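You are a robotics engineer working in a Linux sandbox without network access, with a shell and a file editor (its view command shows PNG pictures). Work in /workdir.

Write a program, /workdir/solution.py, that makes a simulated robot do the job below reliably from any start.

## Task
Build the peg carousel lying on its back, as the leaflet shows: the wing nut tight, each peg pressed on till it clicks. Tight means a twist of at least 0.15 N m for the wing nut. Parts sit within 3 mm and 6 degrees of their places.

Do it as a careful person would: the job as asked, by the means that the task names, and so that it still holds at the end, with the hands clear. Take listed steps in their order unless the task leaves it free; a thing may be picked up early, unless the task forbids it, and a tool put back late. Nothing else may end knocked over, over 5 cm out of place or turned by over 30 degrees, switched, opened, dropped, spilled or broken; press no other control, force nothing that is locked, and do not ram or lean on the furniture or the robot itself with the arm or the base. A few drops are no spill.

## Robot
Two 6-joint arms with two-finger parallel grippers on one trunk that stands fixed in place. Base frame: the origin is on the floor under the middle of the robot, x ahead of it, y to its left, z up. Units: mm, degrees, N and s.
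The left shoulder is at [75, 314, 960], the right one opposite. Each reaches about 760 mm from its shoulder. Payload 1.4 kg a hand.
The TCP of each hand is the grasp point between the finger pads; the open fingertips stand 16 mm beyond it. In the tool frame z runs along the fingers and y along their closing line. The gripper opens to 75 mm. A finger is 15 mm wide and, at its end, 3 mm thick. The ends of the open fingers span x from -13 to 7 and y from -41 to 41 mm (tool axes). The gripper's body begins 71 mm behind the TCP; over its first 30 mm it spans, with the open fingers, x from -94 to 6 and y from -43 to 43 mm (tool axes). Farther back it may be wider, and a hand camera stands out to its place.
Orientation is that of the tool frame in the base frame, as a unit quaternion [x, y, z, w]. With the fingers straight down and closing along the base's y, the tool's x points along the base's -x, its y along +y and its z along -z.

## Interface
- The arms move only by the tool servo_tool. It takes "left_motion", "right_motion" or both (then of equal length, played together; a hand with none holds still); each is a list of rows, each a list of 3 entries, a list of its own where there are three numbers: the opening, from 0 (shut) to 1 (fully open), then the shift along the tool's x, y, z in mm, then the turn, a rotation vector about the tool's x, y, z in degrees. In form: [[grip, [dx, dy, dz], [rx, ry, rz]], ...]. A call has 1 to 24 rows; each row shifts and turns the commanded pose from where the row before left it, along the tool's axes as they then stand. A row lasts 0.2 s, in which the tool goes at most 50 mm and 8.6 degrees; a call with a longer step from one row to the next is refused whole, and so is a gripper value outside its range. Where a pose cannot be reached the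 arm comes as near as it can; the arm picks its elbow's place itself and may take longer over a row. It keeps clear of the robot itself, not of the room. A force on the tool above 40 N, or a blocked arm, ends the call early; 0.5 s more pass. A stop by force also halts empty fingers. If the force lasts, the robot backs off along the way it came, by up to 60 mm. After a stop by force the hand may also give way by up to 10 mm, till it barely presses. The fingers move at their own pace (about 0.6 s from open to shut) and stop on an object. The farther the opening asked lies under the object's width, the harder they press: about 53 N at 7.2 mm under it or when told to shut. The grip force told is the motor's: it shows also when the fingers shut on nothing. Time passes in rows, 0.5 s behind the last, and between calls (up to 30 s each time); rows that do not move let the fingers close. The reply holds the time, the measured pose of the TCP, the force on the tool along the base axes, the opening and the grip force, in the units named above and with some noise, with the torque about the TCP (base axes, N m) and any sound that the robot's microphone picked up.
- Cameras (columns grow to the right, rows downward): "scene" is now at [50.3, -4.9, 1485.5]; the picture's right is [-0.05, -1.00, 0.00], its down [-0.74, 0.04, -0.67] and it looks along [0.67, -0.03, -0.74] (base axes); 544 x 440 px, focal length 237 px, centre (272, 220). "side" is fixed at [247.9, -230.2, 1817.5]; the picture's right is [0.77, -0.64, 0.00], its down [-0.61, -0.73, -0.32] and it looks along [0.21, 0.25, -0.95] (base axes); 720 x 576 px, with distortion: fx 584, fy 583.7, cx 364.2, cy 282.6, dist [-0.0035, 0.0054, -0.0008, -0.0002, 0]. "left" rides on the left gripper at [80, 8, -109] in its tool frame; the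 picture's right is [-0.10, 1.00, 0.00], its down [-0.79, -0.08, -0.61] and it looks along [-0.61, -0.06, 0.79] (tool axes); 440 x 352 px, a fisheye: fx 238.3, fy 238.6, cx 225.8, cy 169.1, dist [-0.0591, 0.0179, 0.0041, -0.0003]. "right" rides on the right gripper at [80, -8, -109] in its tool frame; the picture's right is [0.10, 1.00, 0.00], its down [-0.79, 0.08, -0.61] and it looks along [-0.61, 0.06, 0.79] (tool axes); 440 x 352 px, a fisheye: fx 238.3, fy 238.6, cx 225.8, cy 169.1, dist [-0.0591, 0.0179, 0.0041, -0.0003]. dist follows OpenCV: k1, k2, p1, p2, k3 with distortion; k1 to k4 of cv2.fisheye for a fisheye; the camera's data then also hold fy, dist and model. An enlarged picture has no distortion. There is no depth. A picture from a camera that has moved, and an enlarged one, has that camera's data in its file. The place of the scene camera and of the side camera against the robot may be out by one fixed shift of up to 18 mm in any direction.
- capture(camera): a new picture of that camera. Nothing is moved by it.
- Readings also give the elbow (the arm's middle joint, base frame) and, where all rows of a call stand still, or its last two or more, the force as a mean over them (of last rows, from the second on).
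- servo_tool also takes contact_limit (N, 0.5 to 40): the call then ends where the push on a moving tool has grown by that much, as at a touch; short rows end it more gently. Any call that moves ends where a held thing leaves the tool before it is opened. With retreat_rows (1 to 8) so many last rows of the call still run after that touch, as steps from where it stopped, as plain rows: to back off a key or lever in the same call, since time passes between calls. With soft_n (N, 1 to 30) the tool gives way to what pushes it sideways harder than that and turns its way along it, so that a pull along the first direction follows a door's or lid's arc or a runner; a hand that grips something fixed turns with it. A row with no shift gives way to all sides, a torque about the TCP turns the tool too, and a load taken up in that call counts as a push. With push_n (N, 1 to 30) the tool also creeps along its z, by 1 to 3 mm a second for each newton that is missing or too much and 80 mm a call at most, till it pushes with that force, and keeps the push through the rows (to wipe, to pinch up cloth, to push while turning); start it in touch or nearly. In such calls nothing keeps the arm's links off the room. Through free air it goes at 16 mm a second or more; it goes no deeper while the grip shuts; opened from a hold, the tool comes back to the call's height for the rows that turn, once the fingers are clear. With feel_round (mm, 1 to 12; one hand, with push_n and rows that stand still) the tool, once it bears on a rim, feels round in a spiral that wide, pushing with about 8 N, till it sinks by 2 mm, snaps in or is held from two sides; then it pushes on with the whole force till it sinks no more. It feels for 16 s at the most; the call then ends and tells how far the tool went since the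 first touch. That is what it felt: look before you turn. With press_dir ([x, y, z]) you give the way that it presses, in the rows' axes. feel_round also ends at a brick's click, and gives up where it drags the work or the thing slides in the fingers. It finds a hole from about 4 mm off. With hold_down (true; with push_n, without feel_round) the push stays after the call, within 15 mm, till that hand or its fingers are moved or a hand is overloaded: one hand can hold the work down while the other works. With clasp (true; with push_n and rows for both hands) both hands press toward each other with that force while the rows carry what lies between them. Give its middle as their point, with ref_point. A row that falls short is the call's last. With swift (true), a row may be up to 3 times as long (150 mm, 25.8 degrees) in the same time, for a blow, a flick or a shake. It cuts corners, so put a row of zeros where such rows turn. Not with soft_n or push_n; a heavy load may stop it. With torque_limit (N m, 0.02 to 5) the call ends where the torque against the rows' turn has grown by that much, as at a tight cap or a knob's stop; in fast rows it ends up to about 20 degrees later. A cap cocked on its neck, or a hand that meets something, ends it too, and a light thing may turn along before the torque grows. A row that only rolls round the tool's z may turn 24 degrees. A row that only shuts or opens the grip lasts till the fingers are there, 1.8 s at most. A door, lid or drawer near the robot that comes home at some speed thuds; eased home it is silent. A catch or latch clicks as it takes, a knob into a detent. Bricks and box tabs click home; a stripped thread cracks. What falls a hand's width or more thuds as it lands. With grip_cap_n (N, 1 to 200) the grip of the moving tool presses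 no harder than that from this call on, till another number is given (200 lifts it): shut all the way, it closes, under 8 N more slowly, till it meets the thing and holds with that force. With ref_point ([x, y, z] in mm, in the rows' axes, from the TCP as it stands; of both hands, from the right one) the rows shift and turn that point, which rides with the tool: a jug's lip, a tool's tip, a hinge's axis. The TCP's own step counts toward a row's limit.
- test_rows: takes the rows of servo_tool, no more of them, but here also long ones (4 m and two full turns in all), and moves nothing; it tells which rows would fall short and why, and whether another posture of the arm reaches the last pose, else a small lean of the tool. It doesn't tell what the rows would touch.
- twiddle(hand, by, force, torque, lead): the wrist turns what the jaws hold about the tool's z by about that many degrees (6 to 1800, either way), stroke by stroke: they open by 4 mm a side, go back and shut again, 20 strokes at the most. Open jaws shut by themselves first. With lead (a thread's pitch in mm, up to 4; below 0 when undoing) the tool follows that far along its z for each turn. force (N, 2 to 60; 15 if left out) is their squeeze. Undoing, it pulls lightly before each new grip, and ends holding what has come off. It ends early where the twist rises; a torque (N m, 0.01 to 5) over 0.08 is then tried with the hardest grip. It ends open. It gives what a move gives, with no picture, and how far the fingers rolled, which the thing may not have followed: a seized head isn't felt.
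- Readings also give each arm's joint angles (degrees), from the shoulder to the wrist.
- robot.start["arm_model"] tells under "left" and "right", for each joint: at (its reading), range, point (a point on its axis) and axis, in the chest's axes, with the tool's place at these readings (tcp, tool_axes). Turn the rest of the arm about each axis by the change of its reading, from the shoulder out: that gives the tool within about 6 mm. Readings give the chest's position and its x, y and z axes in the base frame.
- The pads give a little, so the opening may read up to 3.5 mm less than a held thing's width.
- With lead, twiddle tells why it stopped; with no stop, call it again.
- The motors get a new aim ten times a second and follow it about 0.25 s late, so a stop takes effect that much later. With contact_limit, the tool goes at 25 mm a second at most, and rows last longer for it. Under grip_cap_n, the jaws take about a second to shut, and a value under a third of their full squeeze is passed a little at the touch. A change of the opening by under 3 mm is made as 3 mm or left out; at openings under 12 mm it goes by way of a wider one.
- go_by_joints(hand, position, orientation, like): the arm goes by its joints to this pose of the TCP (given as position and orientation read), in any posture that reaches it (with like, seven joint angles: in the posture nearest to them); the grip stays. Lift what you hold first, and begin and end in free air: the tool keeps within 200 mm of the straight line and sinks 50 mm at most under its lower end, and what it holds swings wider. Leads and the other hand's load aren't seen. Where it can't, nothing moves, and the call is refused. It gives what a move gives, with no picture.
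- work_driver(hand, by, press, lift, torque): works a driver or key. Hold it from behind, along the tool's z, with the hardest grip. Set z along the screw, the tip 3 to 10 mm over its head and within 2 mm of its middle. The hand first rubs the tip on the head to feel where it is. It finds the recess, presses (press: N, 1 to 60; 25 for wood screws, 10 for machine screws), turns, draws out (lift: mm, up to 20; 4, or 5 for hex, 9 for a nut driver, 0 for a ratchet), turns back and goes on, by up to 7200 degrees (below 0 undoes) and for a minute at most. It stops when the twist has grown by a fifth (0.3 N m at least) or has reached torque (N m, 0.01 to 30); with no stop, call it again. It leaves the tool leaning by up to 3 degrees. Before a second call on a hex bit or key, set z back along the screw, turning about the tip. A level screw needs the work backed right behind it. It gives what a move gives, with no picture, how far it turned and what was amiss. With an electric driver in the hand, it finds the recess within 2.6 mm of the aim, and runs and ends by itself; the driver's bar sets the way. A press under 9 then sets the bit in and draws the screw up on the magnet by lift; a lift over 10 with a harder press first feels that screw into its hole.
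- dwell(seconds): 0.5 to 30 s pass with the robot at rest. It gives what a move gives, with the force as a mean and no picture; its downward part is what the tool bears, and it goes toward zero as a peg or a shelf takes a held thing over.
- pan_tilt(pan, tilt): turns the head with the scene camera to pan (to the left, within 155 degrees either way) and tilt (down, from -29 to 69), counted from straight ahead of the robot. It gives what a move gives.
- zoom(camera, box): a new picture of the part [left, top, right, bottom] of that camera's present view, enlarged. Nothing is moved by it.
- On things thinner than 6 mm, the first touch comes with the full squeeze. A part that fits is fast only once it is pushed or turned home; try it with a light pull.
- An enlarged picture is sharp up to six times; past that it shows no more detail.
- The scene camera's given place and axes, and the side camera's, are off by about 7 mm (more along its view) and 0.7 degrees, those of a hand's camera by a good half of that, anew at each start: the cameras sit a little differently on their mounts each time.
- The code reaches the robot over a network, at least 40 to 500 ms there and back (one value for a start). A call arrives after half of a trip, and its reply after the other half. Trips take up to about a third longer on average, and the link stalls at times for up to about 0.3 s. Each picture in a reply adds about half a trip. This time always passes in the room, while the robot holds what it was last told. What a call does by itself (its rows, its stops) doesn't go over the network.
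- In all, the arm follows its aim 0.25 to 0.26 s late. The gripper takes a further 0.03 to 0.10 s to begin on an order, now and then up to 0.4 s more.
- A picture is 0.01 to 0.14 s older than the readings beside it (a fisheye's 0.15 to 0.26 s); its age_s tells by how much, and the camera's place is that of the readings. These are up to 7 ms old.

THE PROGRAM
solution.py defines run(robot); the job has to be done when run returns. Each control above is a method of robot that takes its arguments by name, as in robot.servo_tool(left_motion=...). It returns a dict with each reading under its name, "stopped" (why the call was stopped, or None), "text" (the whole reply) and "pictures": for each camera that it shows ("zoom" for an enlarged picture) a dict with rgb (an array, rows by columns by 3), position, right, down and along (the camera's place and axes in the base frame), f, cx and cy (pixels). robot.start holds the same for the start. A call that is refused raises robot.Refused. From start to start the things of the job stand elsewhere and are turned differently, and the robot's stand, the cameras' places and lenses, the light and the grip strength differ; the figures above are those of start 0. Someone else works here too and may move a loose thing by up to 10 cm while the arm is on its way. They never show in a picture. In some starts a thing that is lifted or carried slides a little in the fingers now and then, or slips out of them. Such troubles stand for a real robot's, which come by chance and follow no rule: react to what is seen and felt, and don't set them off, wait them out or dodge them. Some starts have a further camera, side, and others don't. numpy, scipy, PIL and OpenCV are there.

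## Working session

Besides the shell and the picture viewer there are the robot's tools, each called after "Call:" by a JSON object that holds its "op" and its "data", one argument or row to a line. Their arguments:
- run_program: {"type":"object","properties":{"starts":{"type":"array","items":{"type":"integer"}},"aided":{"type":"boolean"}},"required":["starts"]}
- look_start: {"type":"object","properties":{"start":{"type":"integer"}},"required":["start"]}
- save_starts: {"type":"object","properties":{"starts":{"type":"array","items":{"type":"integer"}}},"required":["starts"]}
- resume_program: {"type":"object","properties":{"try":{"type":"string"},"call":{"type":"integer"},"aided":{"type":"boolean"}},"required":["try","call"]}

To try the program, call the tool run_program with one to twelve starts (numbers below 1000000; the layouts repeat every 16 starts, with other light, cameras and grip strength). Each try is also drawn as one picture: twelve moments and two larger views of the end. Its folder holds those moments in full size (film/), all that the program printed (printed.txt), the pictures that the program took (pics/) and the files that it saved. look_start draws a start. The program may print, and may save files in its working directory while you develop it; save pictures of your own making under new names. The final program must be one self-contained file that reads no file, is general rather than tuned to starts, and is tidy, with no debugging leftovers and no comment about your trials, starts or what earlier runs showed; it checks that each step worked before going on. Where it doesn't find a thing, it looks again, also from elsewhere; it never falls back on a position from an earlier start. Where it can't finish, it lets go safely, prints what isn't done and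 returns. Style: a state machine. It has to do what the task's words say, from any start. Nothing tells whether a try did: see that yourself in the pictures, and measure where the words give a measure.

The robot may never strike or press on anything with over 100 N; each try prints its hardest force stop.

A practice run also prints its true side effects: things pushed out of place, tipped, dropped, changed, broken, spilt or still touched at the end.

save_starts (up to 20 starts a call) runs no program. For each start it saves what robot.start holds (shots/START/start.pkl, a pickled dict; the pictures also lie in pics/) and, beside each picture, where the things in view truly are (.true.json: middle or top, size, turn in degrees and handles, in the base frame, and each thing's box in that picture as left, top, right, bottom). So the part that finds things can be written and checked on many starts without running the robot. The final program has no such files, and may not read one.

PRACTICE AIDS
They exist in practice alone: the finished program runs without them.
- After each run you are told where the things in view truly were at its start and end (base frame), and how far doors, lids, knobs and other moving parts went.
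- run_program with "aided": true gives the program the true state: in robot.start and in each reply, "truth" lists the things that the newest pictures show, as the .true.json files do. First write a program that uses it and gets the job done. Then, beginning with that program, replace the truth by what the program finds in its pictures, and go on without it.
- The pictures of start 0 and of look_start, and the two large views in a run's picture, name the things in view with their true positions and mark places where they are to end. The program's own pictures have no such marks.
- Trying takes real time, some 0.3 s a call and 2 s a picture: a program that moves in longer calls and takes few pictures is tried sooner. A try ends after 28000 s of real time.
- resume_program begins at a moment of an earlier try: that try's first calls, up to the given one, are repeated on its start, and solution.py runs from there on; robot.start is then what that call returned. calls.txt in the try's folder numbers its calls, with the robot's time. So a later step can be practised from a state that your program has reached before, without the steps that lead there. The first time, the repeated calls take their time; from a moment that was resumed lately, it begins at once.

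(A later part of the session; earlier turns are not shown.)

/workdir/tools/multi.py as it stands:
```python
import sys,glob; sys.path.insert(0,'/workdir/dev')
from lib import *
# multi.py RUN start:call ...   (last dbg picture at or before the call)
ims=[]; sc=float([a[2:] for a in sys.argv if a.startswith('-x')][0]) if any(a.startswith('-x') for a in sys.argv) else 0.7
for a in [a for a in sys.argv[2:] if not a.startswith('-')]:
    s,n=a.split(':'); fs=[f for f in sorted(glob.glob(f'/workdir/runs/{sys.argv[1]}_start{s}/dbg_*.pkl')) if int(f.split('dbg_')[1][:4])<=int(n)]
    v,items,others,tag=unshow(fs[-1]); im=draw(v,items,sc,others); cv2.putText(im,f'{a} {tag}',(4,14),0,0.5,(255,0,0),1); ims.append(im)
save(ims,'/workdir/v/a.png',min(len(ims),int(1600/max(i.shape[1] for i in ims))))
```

```bash
cd /workdir && ls runs | tail -30 && ls runs/050_start152 | head -20 && for s in 145 146 147 148 149 150 151 152 153 154 157 160; do echo "== $s"; grep -E "SWING|swings|nudge|TROUBLE" runs/050_start$s/log.txt | cut -c1-200; done
```

```text
045_start131
045_start132
046_start133
046_start134
046_start135
046_start136
046_start137
046_start138
046_start139
046_start140
046_start141
046_start142
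046_start143
046_start144
047_start133
047_start138
048_start133
049_start133
050_start145
050_start146
050_start147
050_start148
050_start149
050_start150
050_start151
050_start152
050_start153
050_start154
050_start157
050_start160
calls.pkl
calls.txt
ck_0000.pkl
ck_0011.pkl
ck_0016.pkl
ck_0031.pkl
ck_0040.pkl
ck_0042.pkl
ck_0046.pkl
ck_0054.pkl
ck_0058.pkl
ck_0062.pkl
ck_0074.pkl
ck_0076.pkl
ck_0080.pkl
ck_0094.pkl
ck_0098.pkl
ck_0102.pkl
ck_0116.pkl
ck_0117.pkl
== 145
[12] swings [0. 0. 0. 0. 0. 0.]
[12] SWING hub 468 -22 -81 |   .   .   .   .   .   . | nut 
[33] SWING hub 413 -14 -26 |   .   .   .   .   .   . | nut 
[71] SWING hub 411 -12 -25 |  -1   .   .   .   .   . | nut 
[103] SWING hub 410 -11 -25 |  -2  -0   .   .   .   . | nut 
[141] SWING hub 409 -10 -26 |  -2   0  -0   .   .   . | nut 
[178] SWING hub 408 -7 -28 |  -1   2   3   1   .   . | nut 
[195] SWING hub 421 -11 -113 |   2   3   3   3   .   . | nut 
[222] SWING hub 419 -10 -111 |  -0   2   1  -0  -2   . | nut 
[265] SWING hub 419 -10 -111 |   1   2   1  -0  -2   . | nut 
[269] SWING hub 418 -10 -111 |   1   3   1  -1  -3  -1 | nut 
[316] SWING hub 415 -12 -111 |   3   3   0  -3  -3   0 | nut 
[320] SWING hub 415 -12 -111 |   3   3   0  -3  -2   0 | nut 
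[333] SWING hub 415 -12 -111 |   3   3   0  -3  -2   0 | nut -29 z807
[349] SWING hub 415 -12 -111 |   3   3   0  -3  -2   0 | nut -30 z791
[353] SWING hub 414 -12 -111 |   3   3   0  -3  -3   0 | nut -30 z776
[357] SWING hub 414 -12 -111 |   3   3   1  -2  -2   0 | nut -30 z775
[378] SWING hub 414 -11 -111 |   2   3   1  -2  -2   0 | nut 150 z775
[394] SWING hub 414 -11 -111 |   2   3   1  -2  -2   0 | nut -30 z774
[413] SWING hub 415 -11 -111 |   2   3   1  -1  -2   0 | nut 150 z774
[430] SWING hub 415 -11 -111 |   2   3   1  -1  -2   0 | nut -30 z773
[447] SWING hub 415 -11 -111 |   2   3   1  -1  -2  -1 | nut 150 z772
[465] SWING hub 414 -11 -111 |   3   3   1  -2  -2   0 | nut -30 z772
[482] SWING hub 414 -11 -111 |   2   2   1  -1  -2  -1 | nut 150 z771
[498] SWING hub 414 -11 -111 |   2   3   1  -1  -2  -1 | nut -30 z770
[514] SWING hub 414 -11 -111 |   2   2   1  -1  -2  -1 | nut 150 z770
[532] SWING hub 415 -12 -112 |   3   3   2  -0  -1   0 | nut -29 z769
[550] SWING hub 415 -12 -112 |   3   3   2  -0  -1   1 | nut 151 z769
[567] SWING hub 415 -10 -112 |   3   3   2  -0   0   0 | nut -28 z768
[582] SWING hub 414 -11 173 |   2   2   1  -0  -1   0 | nut -71 z768
[591] swings [ 2.2  2.4  1.6  0.5 -0.4  0.3]
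[623] swings [ 2.1  2.5  1.8  0.5 -0.3  0.3]
[623] SWING hub 414 -12 173 |   2   3   2  -0  -1   0 | nut 23 z768
[638] nudge 2.11 3.37 20.54 20.70
[641] SWING hub 414 -12 173 |  -0   3   2  -0  -1   0 | nut 23 z768
[649] nudge 2.47 0.96 15.80 15.60
[652] SWING hub 414 -12 173 |  -0   0   2  -0  -1   0 | nut 23 z768
[662] nudge 1.83 1.99 17.77 17.60
[665] SWING hub 414 -12 173 |  -0   0  -2  -0  -1   0 | nut 23 z768
[683] SWING hub 413 -12 172 |  -0  -0  -2   1   0   1 | nut -68 z768
[692] swings [ 0.2 -0.1 -1.7  0.5  0.2  0.9]
[723] swings [-0.1 -0.  -1.3  0.5  0.2  0.9]
[723] SWING hub 413 -12 172 |  -0  -0  -2   1   0   1 | nut 26 z768
[737] nudge -1.29 5.00 23.81 23.80
[740] SWING hub 413 -12 172 |  -0  -0   1   1   0   1 | nut 26 z768
[749] nudge 0.87 6.08 25.97 25.70
[752] SWING hub 413 -12 172 |  -0  -0   1   1   0  -1 | nut 26 z768
[773] SWING hub 413 -12 172 |  -0  -0  -0  -0   0  -1 | nut -67 z768
[782] swings [ 0.1 -0.1  0.7  0.7  0.4 -0.8]
[816] SWING hub 413 -13 172 |  -0  -0  -0   1   1  -1 | nut -67 z768
[821] SWING hub 413 -13 172 |  -0  -0  -0   1   0  -1 | nut -67 z768
[851] SWING hub 412 -13 172 |  -0  -0  -0   1   1  -0 | nut -67 z768
[893] SWING hub 412 -13 172 |  -0  -0  -0   1   1  -1 | nut -67 z768
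[923] SWING hub 412 -13 172 |  -0  -0  -0   1   0  -1 | nut -67 z768
[949] SWING hub 410 -27 93 |   1  -0  -0   1   1   0 | nut -67 z768
[980] SWING hub 410 -27 93 |  -0  -0  -0   1   1   0 | nut -67 z768
[983] SWING hub 410 -27 93 |  -0  -0  -0  -0   0  -1 | nut -67 z768
[1027] SWING hub 409 -27 93 |  -0  -0  -0  -0   0  -1 | nut -67 z768
[1044] swings [ 0.4  0.3  0.1  0.5  0.6 -0.7]
== 146
[12] swings [0. 0. 0. 0. 0. 0.]
[12] SWING hub 474 -119 35 |   .   .   .   .   .   . | nut 
[33] SWING hub 394 -96 -26 |   .   .   .   .   .   . | nut 
[69] SWING hub 393 -94 -25 |  -0   .   .   .   .   . | nut 
[87] SWING hub 392 -94 -25 |  -1   .   .   .   .   . | nut 
[106] SWING hub 392 -93 -25 |  -1   .   .   .   .   . | nut 
[110] SWING hub 391 -93 -26 |   0  -1   .   .   .   . | nut 
[157] SWING hub 391 -93 -26 |   0   0   .   .   .   . | nut 
[161] SWING hub 390 -92 -27 |  -0  -0   0   .   .   . | nut 
[196] SWING hub 389 -90 -29 |   1   2   3   2   .   . | nut 
[200] SWING hub 389 -90 -28 |   0   1   2  -0   .   . | nut 
[222] SWING hub 388 -93 86 |  -3  -3  -3  -3   .   . | nut 
[261] SWING hub 388 -92 86 |  -2  -3  -3  -3   0   . | nut 
[269] TROUBLE a part is not where it was seen before
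[279] swings [0. 0. 0. 0. 0. 0.]
[317] SWING hub 388 -92 85 |  -1  -2  -2  -2   1   0 | nut 
[355] SWING hub 385 -93 84 |  -2  -2  -1   2   3   1 | nut 
[387] SWING hub 385 -93 84 |  -2  -2  -1   2   3   1 | nut 180 z789
[391] SWING hub 383 -93 84 |  -2  -3  -1   2   3   1 | nut 180 z776
[395] SWING hub 383 -93 84 |  -2  -3  -1   2   3   1 | nut 180 z775
[410] SWING hub 383 -92 84 |  -1  -3  -2   1   3   2 | nut 127 z775
[427] SWING hub 383 -92 84 |  -1  -3  -1   2   2   2 | nut -52 z775
[444] SWING hub 382 -93 83 |   0  -2   0   3   3   3 | nut 128 z774
[461] SWING hub 382 -93 83 |  -1  -2   0   3   3   3 | nut -52 z773
[479] SWING hub 382 -93 83 |  -1  -2   0   3   3   2 | nut 127 z773
[496] SWING hub 381 -93 82 |  -0  -1   1   3   3   3 | nut -51 z772
[515] SWING hub 381 -94 82 |  -1  -1   1   3   3   3 | nut 128 z772
[531] SWING hub 380 -94 82 |  -1  -2   1   2   2   3 | nut -52 z771
[547] SWING hub 380 -95 82 |  -2  -2   1   2   2   3 | nut 128 z770
[563] SWING hub 380 -95 82 |  -2  -2   2   2   2   2 | nut -52 z770
[580] SWING hub 380 -95 82 |  -2  -2   2   2   2   2 | nut 128 z769
[596] SWING hub 379 -96 81 |  -1  -1   3   3   3   3 | nut -51 z768
[612] SWING hub 381 -91 72 |  -1  -1   3   3   3   3 | nut 141 z768
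[621] swings [-1.2 -0.7  2.6  2.7  2.6  2.2]
[653] swings [-1.3 -0.9  2.6  2.7  2.6  2.1]
[653] SWING hub 380 -91 73 |  -2  -1   2   3   2   2 | nut -126 z768
[669] nudge -1.31 4.48 22.75 22.60
[672] SWING hub 380 -91 73 |  -0  -1   2   3   2   2 | nut -126 z768
[679] nudge -0.92 1.48 16.76 16.60
[682] SWING hub 380 -91 73 |  -0  -0   2   3   2   2 | nut -126 z768
[692] nudge 2.60 3.29 20.37 20.70
[695] SWING hub 380 -91 73 |  -0  -0  -1   3   2   2 | nut -126 z768
[704] nudge 2.75 6.67 27.13 26.70
[707] SWING hub 380 -91 73 |  -0  -0  -1  -2   2   2 | nut -126 z768
[717] nudge 2.56 2.15 18.09 17.70
[720] SWING hub 380 -91 73 |  -0  -0  -1  -2  -1   2 | nut -126 z768
[729] nudge 2.13 2.22 18.23 17.70
[732] SWING hub 380 -91 73 |  -0  -0  -1  -2  -1  -2 | nut -126 z768
[748] SWING hub 380 -91 72 |   0   0  -0  -1   0  -1 | nut 141 z768
[757] swings [ 0.2  0.1 -0.3 -0.8 -0.1 -0.9]
[793] SWING hub 379 -90 72 |   0   0  -0  -1   0  -1 | nut 141 z768
[797] SWING hub 379 -90 72 |   0   0  -0  -1   0   0 | nut 141 z768
[801] SWING hub 380 -90 72 |   0   0  -0  -1   0  -1 | nut 141 z768
[836] SWING hub 380 -90 72 |   0   0  -0  -1   0   0 | nut 141 z768
[841] SWING hub 379 -90 72 |   1   0  -0  -1   0   0 | nut 141 z768
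[867] SWING hub 379 -90 72 |   1   1  -0  -0   0   0 | nut 141 z768
[901] SWING hub 379 -90 73 |  -0  -0  -1  -1  -1  -1 | nut 140 z768
[928] SWING hub 379 -90 72 |   1   1  -0  -0   0   0 | nut 141 z768
[931] SWING hub 379 -90 72 |   0   0  -0  -1   0  -1 | nut 141 z768
[964] SWING hub 379 -91 72 |   0   0  -0  -1   0  -1 | nut 141 z768
[1003] SWING hub 379 -90 72 |   0   0  -0  -1   0  -1 | nut 141 z768
[1041] SWING hub 378 -90 72 |   0   0  -0  -1   0  -1 | nut 141 z768
[1063] SWING hub 412 -111 73 |  -0  -0  -1  -1   0  -1 | nut 141 z768
[1114] SWING hub 411 -111 73 |  -0  -0  -1  -1  -1  -1 | nut 141 z768
[1131] swings [ 0.1  0.3 -0.1 -0.9 -0.  -0.8]
== 147
[11] swings [0. 0. 0. 0. 0. 0.]
[11] SWING hub 525 87 -120 |   .   .   .   .   .   . | nut 
[34] SWING hub 437 18 -5 |   .   .   .   .   .   . | nut 
[66] SWING hub 436 20 -4 |  -1   .   .   .   .   . | nut 
[103] SWING hub 434 21 -4 |  -3  -0   .   .   .   . | nut 
[107] SWING hub 434 21 -4 |  -3  -1   .   .   .   . | nut 
[133] SWING hub 432 21 -5 |  -2  -0   0   .   .   . | nut 
[164] SWING hub 431 23 -7 |  -1   2   3   2   .   . | nut 
[182] SWING hub 432 11 93 |  -3  -3  -3  -3   .   . | nut 
[208] SWING hub 431 12 91 |  -1  -2  -2  -1   1   . | nut 
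[244] SWING hub 430 13 90 |   1  -1  -2   0   3   0 | nut 
[266] SWING hub 441 20 96 |   1  -0  -1  -2  -2  -1 | nut 
[290] SWING hub 440 20 96 |   1  -0  -1  -2  -2  -1 | nut 
[318] SWING hub 440 20 96 |   1  -0  -1  -2  -2  -1 | nut 179 z791
[322] SWING hub 439 20 95 |   1   1  -0  -0   0  -0 | nut 180 z776
[326] SWING hub 439 20 95 |   1   1  -0  -0   0  -0 | nut 180 z775
[341] SWING hub 439 20 95 |   1   1  -0  -0   0  -0 | nut 126 z775
[364] SWING hub 439 19 95 |   1  -0  -0  -0   1  -0 | nut -54 z775
[380] SWING hub 438 18 95 |  -0  -0  -0   1   1  -0 | nut 126 z774
[398] SWING hub 438 17 94 |   1   1   1   2   2   1 | nut -53 z773
[416] SWING hub 438 17 94 |   1   1   1   3   2   1 | nut 128 z773
[433] SWING hub 435 14 94 |  -1  -1   2   3   3   1 | nut -53 z772
[450] SWING hub 435 14 94 |  -1  -1   2   3   3   1 | nut 128 z772
[466] SWING hub 435 13 94 |  -2  -1   2   3   3   1 | nut -53 z771
[481] SWING hub 435 13 94 |  -1  -1   2   3   3   1 | nut 127 z770
[498] SWING hub 435 13 94 |  -1  -1   2   3   3   1 | nut -53 z770
[519] SWING hub 436 14 94 |  -1  -1   2   2   2   1 | nut 127 z769
[538] SWING hub 435 13 94 |  -1  -1   2   2   2   1 | nut -53 z768
[557] SWING hub 434 16 87 |  -2  -1   2   3   3   1 | nut 136 z768
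[566] swings [-1.6 -0.8  1.7  2.4  2.5  0.5]
[597] swings [-1.6 -0.9  1.9  2.2  2.2  0.7]
[597] SWING hub 432 14 114 |  -2  -1   2   3   3   1 | nut -156 z768
[613] nudge -1.63 4.02 21.84 21.80
[616] SWING hub 432 14 114 |   1  -1   2   3   3   1 | nut -156 z768
[625] nudge -0.85 3.17 20.14 19.80
[628] SWING hub 432 14 114 |   1   1   2   3   3   1 | nut -156 z768
[637] TROUBLE an arm is not where it was seen before
[647] swings [0.5 0.6 2.  2.3 2.3 0.7]
[670] SWING hub 433 14 87 |  -0  -0   2   3   2   0 | nut 137 z768
[679] swings [0.2 0.6 2.  2.3 2.3 0.5]
[710] swings [0.4 0.7 2.2 2.4 2.  0.6]
[710] SWING hub 429 11 110 |   1   1   3   3   3   1 | nut -151 z768
[724] nudge 2.15 3.57 20.94 20.80
[727] SWING hub 429 11 110 |   1   1  -2   3   3   1 | nut -151 z768
[736] TROUBLE an arm is not where it was seen before
[746] swings [ 0.3  0.7 -2.   2.4  2.   0.5]
[768] SWING hub 431 12 84 |  -0   0  -2   3   2   1 | nut 139 z768
[780] SWING hub 429 8 57 |   1   1  -2   3   3   1 | nut 138 z768
[789] swings [ 0.4  0.7 -2.1  2.6  2.5  0.7]
[812] SWING hub 425 3 57 |   1   1  -2   3   3   1 | nut 172 z768
[834] swings [ 0.5  0.9 -1.9  2.6  2.3  0.7]
[834] SWING hub 427 4 58 |   0  -0  -3   2   2  -0 | nut -131 z768
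[848] nudge 0.88 3.53 20.86 20.80
[851] SWING hub 427 4 58 |   0  -2  -3   2   2  -0 | nut -131 z768
[862] nudge -1.89 1.54 16.88 16.80
[865] SWING hub 427 4 58 |   0  -2  -0   2   2  -0 | nut -131 z768
[873] nudge 2.58 3.70 21.20 20.80
[876] SWING hub 427 4 58 |   0  -2  -0  -1   2  -0 | nut -131 z768
[888] nudge 2.25 1.96 17.73 17.80
[891] SWING hub 427 4 58 |   0  -2  -0  -1  -2  -0 | nut -131 z768
[899] nudge 0.70 4.02 21.83 21.80
[902] SWING hub 427 4 58 |   0  -2  -0  -1  -2  -1 | nut -131 z768
[919] SWING hub 426 5 57 |   1  -1   1  -0  -1   0 | nut 164 z768
[932] SWING hub 426 4 53 |   0  -2   0  -1  -2  -1 | nut 140 z768
[941] swings [ 0.6 -1.2  0.2  0.  -1.2 -0.2]
[985] SWING hub 426 4 52 |   1  -1   0  -0  -1   0 | nut 141 z768
[989] SWING hub 427 4 52 |   1  -2   0  -0  -1   0 | nut 141 z768
[993] SWING hub 426 4 52 |   1  -2   0  -0  -1   0 | nut 141 z768
[1026] SWING hub 427 4 52 |   1  -1   0  -0  -1   0 | nut 141 z768
[1029] SWING hub 426 4 52 |   1  -1   1  -0  -1   0 | nut 141 z768
[1034] SWING hub 426 4 52 |   1  -1   0  -0  -1   0 | nut 141 z768
[1038] SWING hub 426 4 52 |   1  -1   1  -0  -1   0 | nut 141 z768
[1068] SWING hub 426 4 51 |   1  -1   0  -0  -1  -0 | nut 141 z768
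[1073] SWING hub 426 4 51 |   1  -1   1  -0  -1  -0 | nut 141 z768
[1094] SWING hub 440 15 -52 |   1  -1   1  -0  -1   0 | nut 141 z768
[1133] SWING hub 440 15 -52 |   1  -1   0  -0  -1   0 | nut 141 z768
[1174] SWING hub 440 15 -52 |   1  -1   1  -0  -1   0 | nut 141 z768
[1177] SWING hub 440 14 -52 |   1  -2   0  -1  -2  -1 | nut 141 z768
[1208] SWING hub 442 16 -172 |   1  -1   1  -0  -1  -0 | nut 141 z768
[1252] SWING hub 444 15 -173 |   1  -2   0   0  -1   0 | nut 141 z768
[1268] swings [ 1.2 -1.4  0.1 -0.1 -1.  -0.2]
== 148
[12] swings [0. 0. 0. 0. 0. 0.]
[12] SWING hub 584 -72 -38 |   .   .   .   .   .   . | nut 
[38] SWING hub 439 -49 -19 |   .   .   .   .   .   . | nut 
[77] SWING hub 438 -49 -18 |  -1   .   .   .   .   . | nut 
[110] SWING hub 437 -47 -18 |  -1  -0   .   .   .   . | nut 
[151] SWING hub 437 -46 -19 |  -1   1   0   .   .   . | nut 
[192] SWING hub 436 -44 -20 |  -0   2   2   1   .   . | nut 
[217] SWING hub 438 -47 90 |  -3  -3  -3  -3   .   . | nut 
[261] SWING hub 438 -46 89 |  -2  -3  -3  -2   0   . | nut 
[307] SWING hub 437 -45 88 |   0  -1  -2  -1   2   1 | nut 
[346] SWING hub 435 -46 88 |  -1  -3  -2   0   3   1 | nut 
[376] SWING hub 435 -46 88 |  -1  -3  -2   0   3   1 | nut -180 z790
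[380] SWING hub 434 -46 87 |  -1  -2  -1   2   3   2 | nut -179 z776
[384] SWING hub 434 -46 88 |  -1  -3  -2   1   2   2 | nut -180 z775
[399] SWING hub 434 -47 87 |  -1  -2  -1   2   3   2 | nut 125 z775
[419] SWING hub 432 -47 87 |  -2  -3  -1   3   3   2 | nut -55 z775
[437] SWING hub 433 -47 87 |  -1  -2  -1   3   3   2 | nut 125 z774
[453] SWING hub 431 -48 87 |  -2  -2  -1   3   3   2 | nut -55 z773
[470] SWING hub 441 -42 87 |   2   3  -2  -3  -3   2 | nut 125 z773
[487] SWING hub 440 -42 86 |   3   3  -1  -0  -1   3 | nut -54 z772
[504] SWING hub 439 -44 85 |   3   3  -0   2   1   3 | nut 127 z772
[521] SWING hub 437 -45 84 |   3   3   1   3   3   3 | nut -52 z771
[537] SWING hub 435 -46 84 |   2   2   1   3   3   3 | nut 128 z770
[554] SWING hub 435 -46 84 |   1   2   1   3   3   3 | nut -52 z770
[571] SWING hub 433 -46 83 |   2   2   2   3   3   4 | nut 129 z769
[588] SWING hub 433 -46 83 |   2   2   1   3   3   3 | nut -51 z768
[606] SWING hub 432 -46 69 |   2   2   2   4   4   4 | nut 144 z768
[615] swings [1.1 0.8 0.9 2.3 2.3 2.4]
[647] swings [0.9 0.9 1.1 2.1 1.9 2. ]
[647] SWING hub 430 -46 70 |   1   1   1   3   3   3 | nut -123 z768
[661] nudge 0.93 1.01 15.82 15.80
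[664] SWING hub 430 -46 70 |  -1   1   1   3   3   3 | nut -123 z768
[673] nudge 0.93 6.30 26.40 26.70
< truncated lines 293-701 >
...103 |   0   0   1   1   0   0 | nut 140 z768
[1285] swings [ 0.2 -0.3  0.5  0.8 -0.  -0.7]
== 154
[12] swings [0. 0. 0. 0. 0. 0.]
[12] SWING hub 484 37 -99 |   .   .   .   .   .   . | nut 
[39] SWING hub 365 41 -29 |   .   .   .   .   .   . | nut 
[71] SWING hub 363 42 -28 |  -1   .   .   .   .   . | nut 
[111] SWING hub 361 43 -29 |  -1  -0   .   .   .   . | nut 
[141] SWING hub 361 43 -29 |  -1  -0   0   .   .   . | nut 
[170] SWING hub 359 46 -31 |  -1   1   2   2   .   . | nut 
[191] SWING hub 373 40 -111 |   3   3   3   3   .   . | nut 
[215] SWING hub 371 40 -109 |   1   2   1  -0  -2   . | nut 
[248] SWING hub 368 41 -108 |   1   2   1  -3  -3  -2 | nut 
[294] SWING hub 366 40 -108 |   2   2  -0  -4  -3  -1 | nut 
[298] SWING hub 371 44 -110 |   1   3   3   3  -1  -1 | nut 
[320] SWING hub 371 44 -110 |   1   3   3   3  -1  -1 | nut -29 z791
[324] SWING hub 368 44 -109 |  -0   2   2   1  -2  -2 | nut -30 z776
[328] SWING hub 368 44 -109 |  -0   2   2   1  -2  -2 | nut -30 z775
[349] SWING hub 368 44 -109 |   1   2   1  -0  -2  -2 | nut 159 z775
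[366] SWING hub 369 44 -110 |   1   3   3   2  -1  -1 | nut -20 z774
[383] SWING hub 369 43 -110 |   1   3   3   2  -1  -1 | nut 160 z774
[400] SWING hub 369 43 -110 |   2   3   2   2  -1  -1 | nut -20 z773
[417] SWING hub 369 43 -110 |   2   3   2   2  -1  -1 | nut 160 z772
[435] SWING hub 370 44 -110 |   1   3   3   2   0  -1 | nut -20 z772
[452] SWING hub 369 43 -110 |   2   3   2   2   0  -1 | nut 160 z771
[468] SWING hub 370 44 -110 |   1   3   3   2   0  -1 | nut -20 z770
[485] SWING hub 370 44 -110 |   1   3   3   2   0  -1 | nut 161 z770
[502] SWING hub 370 44 -110 |   0   2   2   3   0  -1 | nut -20 z769
[519] SWING hub 370 44 -110 |   1   2   2   2   0  -1 | nut 160 z769
[536] SWING hub 370 44 -110 |   1   2   2   2   0  -1 | nut -19 z768
[549] SWING hub 368 43 -116 |   1   2   2   2   0  -1 | nut -72 z768
[558] swings [ 0.7  2.2  1.4  1.7  0.2 -0.9]
[579] SWING hub 369 43 -116 |   1   2   2   2   0  -1 | nut -6 z768
[603] swings [ 1.1  2.3  1.4  1.5  0.3 -0.5]
[603] SWING hub 368 43 -116 |   1   3   2   2   0   0 | nut 21 z768
[621] nudge 1.06 4.69 23.18 22.80
[624] SWING hub 368 43 -116 |  -1   3   2   2   0   0 | nut 21 z768
[635] nudge 2.33 3.41 20.63 20.90
[638] SWING hub 368 43 -116 |  -1  -0   2   2   0   0 | nut 21 z768
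[647] nudge 1.39 2.28 18.36 19.00
[650] SWING hub 369 52 -115 |  -3   1   3   1  -3  -2 | nut 20 z768
[662] nudge 1.50 2.10 18.00 17.80
[665] SWING hub 369 52 -115 |  -3   1   3  -1  -3  -2 | nut 20 z768
[680] SWING hub 369 53 -115 |  -3   1   2  -1  -2  -2 | nut -14 z768
[693] SWING hub 368 52 -116 |  -3   1   2  -1  -2  -2 | nut -71 z768
[702] swings [-2.5  0.5  1.9 -1.  -2.  -2.3]
[723] SWING hub 368 52 -116 |  -3   1   2  -1  -2  -2 | nut -6 z768
[745] swings [-2.6  0.7  2.5 -0.5 -1.9 -2.6]
[745] SWING hub 369 53 -116 |  -3   1   3  -0  -2  -3 | nut 20 z768
[760] nudge -2.58 4.43 22.66 22.80
[763] SWING hub 369 53 -116 |   0   1   3  -0  -2  -3 | nut 20 z768
[773] nudge 0.73 2.67 19.14 19.00
[776] SWING hub 369 53 -116 |   0  -1   3  -0  -2  -3 | nut 20 z768
[785] nudge 2.52 2.24 18.27 18.00
[788] SWING hub 369 63 -115 |  -2   0   4   1  -1  -0 | nut 21 z768
[803] nudge -1.94 2.71 19.23 19.00
[806] SWING hub 369 63 -115 |  -2   0   4   1   1  -0 | nut 21 z768
[817] nudge -2.61 3.58 20.95 20.90
[820] SWING hub 368 63 -114 |  -3  -1   3  -0   0   3 | nut 20 z768
[837] SWING hub 369 64 -114 |  -3  -1   2  -0  -1   2 | nut -16 z768
[851] SWING hub 372 63 -145 |  -3  -1   3   2   1   2 | nut -72 z768
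[860] swings [-2.5 -1.   2.1  1.2  0.2  1.3]
[891] swings [-1.3 -2.2 -1.1 -1.6  0.8  2. ]
[891] SWING hub 369 60 -144 |  -1  -3  -1  -2   1   2 | nut 20 z768
[906] nudge -1.26 2.51 18.81 18.70
[909] SWING hub 369 60 -144 |   1  -3  -1  -2   1   2 | nut 20 z768
[918] nudge -2.22 5.57 24.95 24.70
[921] SWING hub 369 60 -144 |   1   1  -1  -2   1   2 | nut 20 z768
[930] nudge -1.15 4.06 21.93 21.80
[933] SWING hub 369 60 -144 |   1   1   1  -2   1   2 | nut 20 z768
[945] nudge -1.57 3.70 21.21 20.90
[948] SWING hub 369 60 -144 |   1   1   1   0   1   2 | nut 20 z768
[957] nudge 0.81 2.94 19.69 19.70
[960] SWING hub 369 60 -144 |   1   1   1   0  -1   2 | nut 20 z768
[976] nudge 2.01 3.44 20.67 20.90
[979] SWING hub 369 60 -144 |   1   1   1   0  -1  -1 | nut 20 z768
[998] SWING hub 369 59 -145 |   2   1  -0  -0   0   0 | nut -70 z768
[1007] swings [ 1.4  1.  -0.2  0.1 -0.2 -0.2]
[1054] SWING hub 369 58 -145 |   2   1  -0  -0   0   0 | nut -70 z768
[1058] SWING hub 369 58 -145 |   1   1  -0  -0   0   0 | nut -70 z768
[1062] SWING hub 369 58 -145 |   2   1  -0  -0   0   0 | nut -70 z768
[1092] SWING hub 369 58 -145 |   1   1  -0  -0   0   0 | nut -70 z768
[1095] SWING hub 369 59 -145 |   1   1  -0  -0  -1  -1 | nut -70 z768
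[1099] SWING hub 369 58 -146 |   2   2   0   1   0   0 | nut -69 z768
[1138] SWING hub 369 58 -146 |   2   1   0   0   0   0 | nut -69 z768
[1171] SWING hub 355 42 45 |   2   1   0  -0   0  -0 | nut -70 z768
[1212] SWING hub 356 42 45 |   1   1   0  -0   0  -0 | nut -70 z768
[1250] SWING hub 355 42 45 |   1   1   0  -0   0  -0 | nut -70 z768
[1269] SWING hub 356 42 44 |   2   2   0   1   0   0 | nut -69 z768
[1309] SWING hub 355 42 44 |   2   1   0  -0   0   0 | nut -69 z768
[1313] SWING hub 355 42 44 |   2   1   0  -0   0   0 | nut -70 z768
[1317] SWING hub 355 42 44 |   2   1   0  -0   0   0 | nut -69 z768
[1326] swings [ 1.2  1.  -0.4  0.1  0.2  0.1]
== 157
[12] swings [0. 0. 0. 0. 0. 0.]
[12] SWING hub 436 22 60 |   .   .   .   .   .   . | nut 
[32] SWING hub 368 41 5 |   .   .   .   .   .   . | nut 
[64] SWING hub 364 42 7 |  -2   .   .   .   .   . | nut 
[103] SWING hub 363 43 7 |  -3  -1   .   .   .   . | nut 
[133] SWING hub 362 45 5 |  -2   1   2   .   .   . | nut 
[168] SWING hub 360 47 3 |  -1   1   3   2   .   . | nut 
[187] SWING hub 365 39 93 |  -3  -3  -3  -3   .   . | nut 
[215] SWING hub 365 40 92 |  -1  -2  -3  -2   1   . | nut 
[243] SWING hub 363 41 91 |   1  -1  -2  -1   3   1 | nut 
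[295] SWING hub 362 39 91 |  -1  -2  -2   1   3   1 | nut 
[299] SWING hub 366 44 91 |   3   1  -1  -2  -1   2 | nut 
[327] SWING hub 366 44 91 |   3   1  -1  -2  -1   2 | nut -180 z790
[331] SWING hub 365 44 91 |   3   1  -1  -2  -1   2 | nut -180 z776
[335] SWING hub 365 44 91 |   3   1  -1  -2  -1   2 | nut -180 z775
[349] SWING hub 365 45 91 |   3  -0  -2  -2  -1   2 | nut 139 z775
[366] SWING hub 364 45 90 |   3   2  -1  -1   1   3 | nut -40 z775
[384] SWING hub 366 45 90 |   3   1  -0   0   1   3 | nut 140 z774
[401] SWING hub 366 45 90 |   3   2  -0   0   1   2 | nut -40 z773
[419] SWING hub 366 45 89 |   3   3   1   1   2   3 | nut 141 z773
[436] SWING hub 365 44 89 |   2   2   1   2   2   3 | nut -39 z772
[453] SWING hub 365 44 88 |   3   3   2   3   3   3 | nut 142 z772
[471] SWING hub 365 44 88 |   3   3   2   3   3   3 | nut -38 z771
[490] SWING hub 366 44 88 |   3   2   2   2   3   3 | nut 142 z770
[507] SWING hub 366 44 87 |   3   3   3   3   3   3 | nut -37 z770
[524] SWING hub 366 43 87 |   3   3   3   3   3   3 | nut 143 z769
[540] SWING hub 366 43 87 |   2   3   2   2   2   2 | nut -38 z768
[556] SWING hub 364 43 86 |   3   3   3   3   3   3 | nut 145 z768
[568] SWING hub 362 39 62 |   3   4   4   4   4   3 | nut 141 z768
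[577] swings [2.2 2.6 2.7 2.7 2.6 2.6]
[602] SWING hub 362 39 63 |   3   3   3   3   3   3 | nut 175 z768
[625] swings [2.3 2.6 2.5 2.4 2.5 2.4]
[625] SWING hub 362 39 63 |   3   3   3   3   3   3 | nut -128 z768
[640] nudge 2.26 4.22 22.24 22.80
[643] SWING hub 362 39 63 |   0   3   3   3   3   3 | nut -128 z768
[653] nudge 2.60 5.61 25.02 24.70
[656] SWING hub 362 39 63 |   0  -1   3   3   3   3 | nut -128 z768
[665] nudge 2.49 3.01 19.82 19.80
[668] SWING hub 362 39 63 |   0  -1  -0   3   3   3 | nut -128 z768
[676] nudge 2.36 5.25 24.29 24.70
[679] SWING hub 362 39 63 |   0  -1  -0  -0   3   3 | nut -128 z768
[690] nudge 2.50 2.67 19.13 18.70
[693] SWING hub 362 39 63 |   0  -1  -0  -0  -1   3 | nut -128 z768
[715] nudge 2.40 1.01 15.81 16.00
[718] SWING hub 362 33 59 |   3   2  -0  -0   3   0 | nut -126 z768
[735] SWING hub 362 34 59 |   3   1  -1  -0   3   0 | nut 171 z768
[749] SWING hub 361 30 36 |   3   2  -0   1   3  -0 | nut 136 z768
[758] swings [ 2.5  1.3 -0.5  0.5  2.8 -0.4]
[779] SWING hub 362 30 37 |   2   1  -1  -0   3   0 | nut -159 z768
[800] swings [ 2.4  1.4 -0.6  0.2  2.4 -0.5]
[800] SWING hub 362 30 37 |   2   1  -1  -0   2   0 | nut -132 z768
[815] nudge 2.38 3.51 20.83 20.80
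[818] SWING hub 362 30 37 |  -0   1  -1  -0   2   0 | nut -132 z768
[827] nudge 1.41 4.31 22.42 22.80
[830] SWING hub 362 30 37 |  -0   0  -1  -0   2   0 | nut -132 z768
[838] nudge 2.38 1.55 16.90 16.80
[841] SWING hub 362 30 37 |  -0   0  -1  -0  -1   0 | nut -132 z768
[856] SWING hub 360 27 37 |  -0   0  -0  -0  -1  -2 | nut -167 z768
[869] SWING hub 359 26 32 |  -0   1   0   1   0  -1 | nut 140 z768
[878] swings [-0.4 -0.1  0.2  0.9  0.1 -1.5]
[899] SWING hub 359 26 33 |  -1   0   0   1  -1  -2 | nut -155 z768
[920] swings [-0.7  0.1  0.5  1.1 -0.6 -2.2]
[920] SWING hub 359 26 33 |  -1   0   1   1  -1  -3 | nut -128 z768
[935] nudge 1.10 4.46 22.72 22.90
[938] SWING hub 359 26 33 |  -1   0   1  -1  -1  -3 | nut -128 z768
[947] nudge -2.17 5.04 23.87 23.90
[950] SWING hub 359 26 33 |  -1   0   1  -1  -1   1 | nut -128 z768
[966] SWING hub 359 25 33 |  -1   1   1  -1  -1   1 | nut -163 z768
[979] SWING hub 359 25 31 |  -1   0  -0  -1  -1   1 | nut 141 z768
[988] swings [-0.3  0.4  0.5 -0.6 -0.7  1.2]
[1027] SWING hub 360 25 30 |   0   1   1  -1   0   2 | nut 141 z768
[1031] SWING hub 360 25 30 |   0   1   1  -1  -1   2 | nut 141 z768
[1035] SWING hub 360 25 30 |   0   1   1  -1   0   2 | nut 141 z768
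[1065] SWING hub 360 24 30 |   0   1   1  -1  -1   2 | nut 141 z768
[1087] SWING hub 359 40 -70 |  -0   1   1  -0   0   2 | nut 142 z768
[1165] SWING hub 358 40 -70 |  -0   1   1  -0   0   2 | nut 142 z768
[1170] SWING hub 358 41 -70 |  -0   1   1  -0   0   2 | nut 142 z768
[1201] SWING hub 350 38 -159 |  -1   1   1  -1  -1   2 | nut 141 z768
[1243] SWING hub 350 38 -159 |  -1   1   1  -1  -1   1 | nut 141 z768
[1293] SWING hub 350 38 -159 |  -1   1   1  -1  -1   2 | nut 141 z768
[1296] SWING hub 350 38 -160 |   0   1   2  -0   0   2 | nut 142 z768
[1313] swings [-0.5  0.4  1.  -0.6 -0.6  1. ]
== 160
[11] swings [0. 0. 0. 0. 0. 0.]
[11] SWING hub 510 109 139 |   .   .   .   .   .   . | nut 
[31] SWING hub 433 65 9 |   .   .   .   .   .   . | nut 
[61] SWING hub 431 67 9 |  -1   .   .   .   .   . | nut 
[95] SWING hub 430 67 9 |  -1  -0   .   .   .   . | nut 
[112] SWING hub 439 61 94 |  -3  -3   .   .   .   . | nut 
[143] SWING hub 437 62 94 |  -3  -4  -1   .   .   . | nut 
[147] SWING hub 437 62 94 |  -3  -4   0   .   .   . | nut 
[182] SWING hub 435 64 93 |  -1  -2  -1  -0   .   . | nut 
[219] SWING hub 434 66 92 |   1  -2  -1   1   1   . | nut 
[249] SWING hub 433 67 91 |   2  -1  -1   1   2   0 | nut 
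[305] SWING hub 429 64 91 |  -1  -3   0   2   3   0 | nut 
[309] SWING hub 426 61 91 |  -3  -3   0   3   3  -1 | nut 
[313] SWING hub 430 63 91 |  -0  -0   1  -1  -1  -1 | nut 
[336] SWING hub 430 63 91 |  -0  -0   1  -1  -1  -1 | nut -180 z791
[340] SWING hub 429 62 91 |  -1  -0   1  -0   0  -1 | nut -180 z776
[344] SWING hub 429 62 91 |  -1  -0   1  -0   0  -1 | nut -180 z775
[370] SWING hub 429 62 91 |  -1  -1   1   1   1  -1 | nut 62 z775
[386] SWING hub 428 62 90 |   0   0   2   2   2   0 | nut -118 z774
[403] SWING hub 434 60 90 |   0   3   3   1  -1  -2 | nut 62 z774
[419] SWING hub 432 60 90 |   0   2   2   2  -1  -2 | nut -117 z773
[436] SWING hub 431 61 89 |   1   3   3   3   1   0 | nut 63 z773
[453] SWING hub 431 61 89 |   1   2   2   3   2   0 | nut -117 z772
[470] SWING hub 431 61 89 |   1   2   3   3   2   0 | nut 63 z771
[486] SWING hub 430 60 88 |   2   3   4   4   3   1 | nut -116 z771
[502] SWING hub 430 60 88 |   2   3   3   3   2   1 | nut 64 z770
[519] SWING hub 431 59 88 |   2   3   3   3   2   1 | nut -116 z769
[535] SWING hub 431 59 88 |   2   3   3   3   2   1 | nut 63 z769
[550] SWING hub 431 59 88 |   2   3   3   3   2   1 | nut -116 z768
[565] SWING hub 432 60 79 |   2   3   3   3   2   1 | nut 135 z768
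[574] swings [2.1 2.3 2.8 2.5 1.8 0.5]
[596] SWING hub 430 57 93 |   2   3   3   3   2   1 | nut 137 z768
[628] swings [2.  2.4 2.5 2.3 1.6 0.5]
[628] SWING hub 429 56 93 |   2   3   3   3   2   1 | nut -147 z768
[648] nudge 2.03 2.13 18.05 17.80
[651] SWING hub 429 56 93 |  -1   3   3   3   2   1 | nut -147 z768
[659] nudge 2.42 5.75 25.29 25.80
[662] SWING hub 429 56 93 |  -1  -1   3   3   2   1 | nut -147 z768
[669] TROUBLE an arm is not where it was seen before
[679] swings [-0.7 -1.4  2.5  2.3  1.5  0.5]
[702] SWING hub 431 55 80 |  -0  -1   3   3   3   2 | nut 136 z768
[711] swings [-0.6 -1.5  2.6  2.3  1.9  0.7]
[737] SWING hub 429 54 81 |  -1  -2   2   3   2   1 | nut 149 z768
[767] swings [-0.9 -1.6  2.2  2.5  1.5  0.2]
[767] SWING hub 426 50 81 |  -1  -1   3   3   2   1 | nut -133 z768
[783] nudge -0.88 4.43 22.65 22.80
[786] SWING hub 426 50 81 |   1  -1   3   3   2   1 | nut -133 z768
[795] nudge -1.58 0.30 15.80 16.00
[798] SWING hub 426 50 81 |   1  -0   3   3   2   1 | nut -133 z768
[807] TROUBLE an arm is not where it was seen before
[817] swings [0.6 0.1 2.2 2.5 1.5 0.3]
[839] SWING hub 427 51 81 |   0  -0   3   2   1   0 | nut 142 z768
[852] SWING hub 428 52 64 |  -0   1   3   3   1   0 | nut 132 z768
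[861] swings [0.6 0.6 2.6 2.6 1.5 0.4]
[883] SWING hub 427 52 64 |  -0   1   3   3   2   0 | nut 166 z768
[906] swings [0.3 0.5 2.6 2.4 1.  0. ]
[906] SWING hub 427 52 64 |  -0   1   3   3   1   0 | nut -136 z768
[920] TROUBLE an arm is not where it was seen before
[930] swings [0.3 0.5 2.5 2.4 1.  0. ]
[953] SWING hub 426 51 64 |  -0  -0   3   3   1   0 | nut 159 z768
[967] SWING hub 424 51 54 |   1   1   3   3   2   1 | nut 141 z768
[976] swings [0.5 0.6 2.7 2.5 1.4 0.5]
[1007] SWING hub 425 50 55 |  -0  -0   2   2   1   0 | nut 140 z768
[1011] SWING hub 424 50 54 |   1   1   3   3   2   1 | nut 141 z768
[1015] SWING hub 425 50 55 |  -0  -0   2   2   1   0 | nut 140 z768
[1050] SWING hub 423 51 54 |   1   1   3   3   2   1 | nut 141 z768
[1054] SWING hub 424 51 54 |   0   1   3   3   1   1 | nut 141 z768
[1074] SWING hub 436 57 -80 |  -0  -0   2   2   1  -0 | nut 140 z768
[1113] SWING hub 437 57 -81 |   1   1   3   3   2   1 | nut 141 z768
[1152] SWING hub 436 57 -81 |   1   1   3   3   2   1 | nut 141 z768
[1155] SWING hub 436 56 -81 |   1   1   3   3   2   1 | nut 141 z768
[1185] SWING hub 427 54 175 |  -0   1   3   3   1   1 | nut 141 z768
[1223] SWING hub 426 53 175 |  -0   1   3   3   1   1 | nut 141 z768
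[1227] SWING hub 426 53 175 |  -0  -0   3   3   1   1 | nut 141 z768
[1269] SWING hub 426 53 175 |  -0   1   3   3   1   1 | nut 141 z768
[1273] SWING hub 427 53 175 |  -0  -0   2   2   1   0 | nut 140 z768
[1275] SWING hub 427 52 174 |   1   1   3   3   2   1 | nut 141 z768
[1288] swings [0.2 0.7 2.7 2.3 1.2 0.3]
```

```bash
cd /workdir && ls tools dev && cat dev/t_nudge.py && cat /tmp/plain.py && cat tools/build.py
```

```text
dev:
__pycache__
base.py
cad.py
cal.py
exp.py
fitall.py
fitall2.py
fitfinger.py
fithub.py
lib.py
t_arm.py
t_arm2.py
t_cal.py
t_cross.py
t_ekf.py
t_hub.py
t_kin.py
t_moved.py
t_nudge.py
t_pegs.py
t_plan.py
t_stroke.py
t_survey.py
t_swing.py
truth.py

tools:
build.py
calls.py
dbg.py
ed.py
lg.sh
mont.py
multi.py
pics.py
plotj.py
reg.py
stiff.py
tab.py
top.py
import sys,glob,re; sys.path.insert(0,'/workdir/dev')
import lib; from lib import *
for d in sorted(glob.glob('/workdir/runs/04[25]_start*')):
    L=open(d+'/log.txt',errors='ignore').read().split('\n'); tw=[i for i,l in enumerate(L) if 'twists' in l]
    if not tw: continue
    n=next(int(re.match(r'\[(\d+)',l)[1]) for l in L[tw[-1]:] if 'STATE plan' in l)
    job,name=lib._U(open(f'{d}/ck_{n:04d}.pkl','rb')).load(); t=job.table
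    hands=sorted(job.hands.values(),key=lambda h:h is not job.hand); out=[]
    points=np.vstack([obstacles(t.strewn())]+[apply(tr,RIM_POINTS) for tr in t.trays])
    for arm in t.steps[:6]:
        points=np.vstack([obstacles(t.strewn()+t.built(arm))]+[apply(tr,RIM_POINTS) for tr in t.trays])
        out.append('/'.join('%4.1f'%min(e+strain(h,t.hub@arm.seat@g,48,points) for g,_,e in NUDGES.grasps) for h in hands))
    print(d[-12:],job.hand.side[0],t.hub[:2,3],' '.join(out))
import sys; sys.path.insert(0,'/workdir/dev')
from lib import *
def run(robot):
    dev_run(robot)
import glob,re,ast,sys
DOC='''"""Builds the peg carousel: six arms, the locking disc, the wing nut and six pegs, in the leaflet's order.

The head's camera finds the parts. Each hand then finds what it takes, and what that goes onto, with
its own camera, by fitting models of the parts to the edges in enlarged pictures. The class Job, at
the end of this file, is the state machine.
"""
'''
parts=[]
for f in sorted(glob.glob('/workdir/src/[a-y]_*.py')):
    parts.append(''.join(l for l in open(f) if not l.rstrip().endswith('# dbg')).strip('\n'))
text=DOC+'\n\n\n'.join(parts)+'\n'
text=re.sub(r'\n{4,}','\n\n\n',text)
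tree=ast.parse(text)
out=sys.argv[1] if len(sys.argv)>1 else '/workdir/final.py'
open(out,'w').write(text)
print(out,text.count('\n'),'lines; long:',[i+1 for i,l in enumerate(text.split('\n')) if len(l)>120])
import builtins,collections
defined=collections.Counter(); used=collections.Counter(); attr_set=set(); attr_get=set()
for n in ast.walk(tree):
    if isinstance(n,ast.Name): (used if isinstance(n.ctx,ast.Load) else defined)[n.id]+=1
    elif isinstance(n,(ast.FunctionDef,ast.ClassDef)): defined[n.name]+=1
    elif isinstance(n,ast.arg): defined[n.arg]+=1
    elif isinstance(n,ast.alias): defined[n.asname or n.name]+=1
    elif isinstance(n,ast.ExceptHandler) and n.name: defined[n.name]+=1
    elif isinstance(n,ast.Attribute): (attr_get if isinstance(n.ctx,ast.Load) else attr_set).add(n.attr)
print('undefined',[k for k in used if k not in defined and not hasattr(builtins,k)])
print('unused',[k for k in defined if k not in used and k not in attr_get and k not in('_','run','__init__')],'attrs',sorted(attr_set-attr_get))
```

```bash
cd /workdir && awk -F'[][]' '$2>=638 && $2<=650' runs/050_start154/log.txt | cut -c1-220 | head -60; sed -n 1,200p dev/lib.py | grep -n "def \|SWING" 
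```

```text
[638] STATE plan
[638] SWING hub 368 43 -116 |  -1  -0   2   2   0   0 | nut 21 z768
[638] STATE straighten
[640] reset [-0. -0.  0.  0.  0. -0.] 1067.50
[641] arm fit 0.93 138 [2.8 0.2] 0.66
[642]   steer [ 1.9  4.  -1. ] -0.00 0.58 [-1.1 -0.4  0. ]
[643]   steer [-1.  -0.5  0.2] 0.04 0.69 [ 0.2 -0.2  0. ]
[644]   steer [0.9 3.5 0.2] -0.09 0.66 [-0.7 -0.6  0. ]
[645]   steer [-0.5  0.5  0.5] -0.04 0.79 [ 0.  -0.3  0. ]
[646] arm fit 0.89 131 [-0.5 -0.8] -0.04
[647] nudge 1.39 2.28 18.36 19.00
[650] STATE plan
[650] SWING hub 369 52 -115 |  -3   1   3   1  -3  -2 | nut 20 z768
[650] STATE straighten
6:def load(f):
8:def draw(v,items,scale=1.5,others=()):
18:def save(ims,f,cols=2):
24:def trace(*a):
28:def unload(L): return [(s2,T@T2) for s,T in L for s2,T2 in getattr(s,'things',[(s,np.eye(4))])]
29:def show(v,items,tag='',others=(),index=False):
35:def unshow(f):
40:def log_call(h):
48:    def __init__(s,robot):
53:    def __getattr__(s,k):
54:        def f(**kw):
59:def debug_run(robot,fn):
67:    def persistent_id(s,o):
74:    def persistent_load(s,k):
78:def checkpoint(job,state):
85:def dev_run(robot,resume=None,stop=None,state=None,fix=None):
100:def true_poses():
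111:def true_offset(job):
123:def swings():
130:    line='SWING hub %.0f %.0f %.0f | '%(H[0,3],H[1,3],yaw_of(H))+' '.join('%3.0f'%out[k] if k in out else '  .' for k in SLOT_ORDER)+' | nut '+' '.join('%.0f z%.0f'%(yaw_of(inv(H)@T),T[2,3]) for s,T,t in P if s is NUT and apart(T,H)<6)
```

```bash
cd /workdir && sed -n 38,135p dev/lib.py; cat tools/calls.py | head -30; python tools/multi.py 050 154:641 154:646 -x0.9
```

```text
    v.screens=list(zip([PALM,FINGERS[-1],FINGERS[1]],d['screens']))
    return v,[(SHAPES[n],T) for n,T in d['items']],[(SHAPES[n],T) for n,T in d['others']],d['tag']
def log_call(h):
    r=h.reply
    DBG['calls'].append((DBG['robot'].n,h.side,h.joints,h.nominal.inverse(h.aim),np.array(r.get(h.side+'_mean force',h.force)),np.array(r[h.side+'_torque']),h.width,h.chain.zero))
    extra={k:v for k,v in r.items() if not k.startswith(('left','right','chest','head','clock','text','pictures','truth','stops so','stopped'))}
    known=('left','right','chest','head','clock','stops so')
    lines=[l for l in r['text'].split('\n') if not l.startswith(known)]
    if lines or extra: trace('   !!',lines,extra)
class Spy:
    def __init__(s,robot):
        s.r=robot; s.n=0; s.pics=0; s.Refused=robot.Refused; s.start=dict(robot.start)
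        if 'arm_model' not in s.start or 'left' not in s.start.get('pictures',{}):
            s.start['arm_model']=pickle.load(open('/workdir/shots/0/start.pkl','rb'))['arm_model']
            s.start['pictures']={c:robot.capture(camera=c)['pictures'][c] for c in ('left','right','scene')}; s.n=3
    def __getattr__(s,k):
        def f(**kw):
            s.n+=1; r=getattr(s.r,k)(**kw)
            if r.get('truth'): DBG['truth']=r['truth']
            return r
        return f
def debug_run(robot,fn):
    DBG['robot']=Spy(robot); DBG['log']=open('log.txt','w'); t=time.time()
    try: fn(DBG['robot'])
    finally:
        pickle.dump(DBG['calls'],open('calls.pkl','wb')); print('real %.0f s, cpu %.0f s'%(time.time()-t,time.process_time()))

KINDS={k:v for k,v in globals().items() if isinstance(v,(Kind,Shape))}
class _P(pickle.Pickler):
    def persistent_id(s,o):
        if isinstance(o,Spy): return 'robot'
        for k,v in KINDS.items():
            if o is v: return k
        if isinstance(o,dict) and 'rgb' in o and 'dist' in o: return ('lens',{k:v for k,v in o.items() if k!='rgb'},o['rgb'].shape)
        if isinstance(o,dict) and 'pictures' in o: return ('reply',)
class _U(pickle.Unpickler):
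    def persistent_load(s,k):
        if k=='robot': return DBG['robot']
        if isinstance(k,tuple): return dict(k[1],rgb=np.zeros(k[2],np.uint8)) if k[0]=='lens' else {}
        return KINDS[k]
def checkpoint(job,state):
    if DBG['log'] is None: return
    _P(open(f"ck_{DBG['robot'].n:04d}.pkl",'wb')).dump((job,state.__name__))
    pickle.dump(DBG['calls'],open('calls.pkl','wb'))
    swings()
    stop=DBG.get('stop')
    if stop and stop(job,state.__name__): raise SystemExit
def dev_run(robot,resume=None,stop=None,state=None,fix=None):
    DBG['stop']=stop; DBG['log']=open('log.txt','w'); t=time.time()
    if resume:
        DBG['robot']=spy=Spy.__new__(Spy); spy.r=robot; spy.pics=0; spy.Refused=robot.Refused; spy.start=robot.start; spy.n=resume[1]
        job,name=_U(open(_g.glob(f'/workdir/runs/{resume[0]}*/ck_{resume[1]:04d}.pkl')[0],'rb')).load()
    else:
        DBG['robot']=Spy(robot); job=Job(DBG['robot']); name='survey'
    try:
        if fix: fix(job)
        DBG['state']=getattr(job,state or name); job.run()
    except SystemExit: pass
    except Exception: traceback.print_exc(limit=-3)
    finally:
        pickle.dump(DBG['calls'],open('calls.pkl','wb')); print('real %.0f s, cpu %.0f s'%(time.time()-t,time.process_time()))

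def true_poses():
    T=DBG.get('truth') or []
    if isinstance(T,dict): T=T.get('things',[t for v in T.values() if isinstance(v,dict) for t in v.get('things',[])])
    out=[]
    for t in T:
        c=np.array(t['centre']); n=t['name']
        if n=='carousel hub': out.append((HUB,flat(*(c-37*heading(t['yaw']+90))[:2],740,t['yaw']+60),t))
        elif n=='carousel arm': out.append((ARM,flat(*c,t['yaw'])@pose((-48.75,0,-14)),t))
        elif n in('locking disc','wing nut','swivel peg'):
            sh={'locking disc':DISC,'wing nut':NUT,'swivel peg':PEG}[n]; out.append((sh,flat(*c,t['yaw'])@pose(-sh.middle),t))
    return out
def true_offset(job):
    P=true_poses(); st=job.step; me=job.hand.tool@job.held
    held=[p for p in P if p[0] is st.kind.shape]
    if not held: return ''
    h=min(held,key=lambda p:np.linalg.norm((p[1]-me)[:3,3])-2*min(p[1][2,3]-745,10))
    if st.carrier: seats=[T@pose((96,0,ARM_TOP)) for s,T,t in P if s is ARM]
    else: seats=[T@st.seat for s,T,t in P if s is HUB]
    if not seats: return ''
    seat=min(seats,key=lambda T:apart(T,h[1]))
    return f"TRUE {job.seat[:3,:3].T@(h[1]-seat)[:3,3]} tilt {h[2]['tilt']}"


def swings():
    P=true_poses(); hubs=[T for s,T,t in P if s is HUB]
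    if not hubs: return
    H=hubs[0]; out={}
    for s,T,t in P:
        if s is ARM and apart(T,H)<26 and T[2,3]<743:
            y=yaw_of(inv(H)@T); k=int(round(y/60))*60; out[k%360]=y-k
    line='SWING hub %.0f %.0f %.0f | '%(H[0,3],H[1,3],yaw_of(H))+' '.join('%3.0f'%out[k] if k in out else '  .' for k in SLOT_ORDER)+' | nut '+' '.join('%.0f z%.0f'%(yaw_of(inv(H)@T),T[2,3]) for s,T,t in P if s is NUT and apart(T,H)<6)
    if line!=DBG.get('swing'): trace(line)
    DBG['swing']=line
import pickle,sys,glob,numpy as np
np.set_printoptions(precision=2,suppress=True,linewidth=200,sign=' ',floatmode='fixed')
C=pickle.load(open(glob.glob(f'/workdir/runs/{sys.argv[1]}*/calls.pkl')[0],'rb')); lo,hi=int(sys.argv[2]),int(sys.argv[3]); prev={}
for n,side,j,a,F,M,w,z in C:
    if lo<=n<=hi and side in prev: print(n,side[0],'ask',a-prev[side],'off',j-a,'F',F.round(1).tolist())
    prev[side]=j
```

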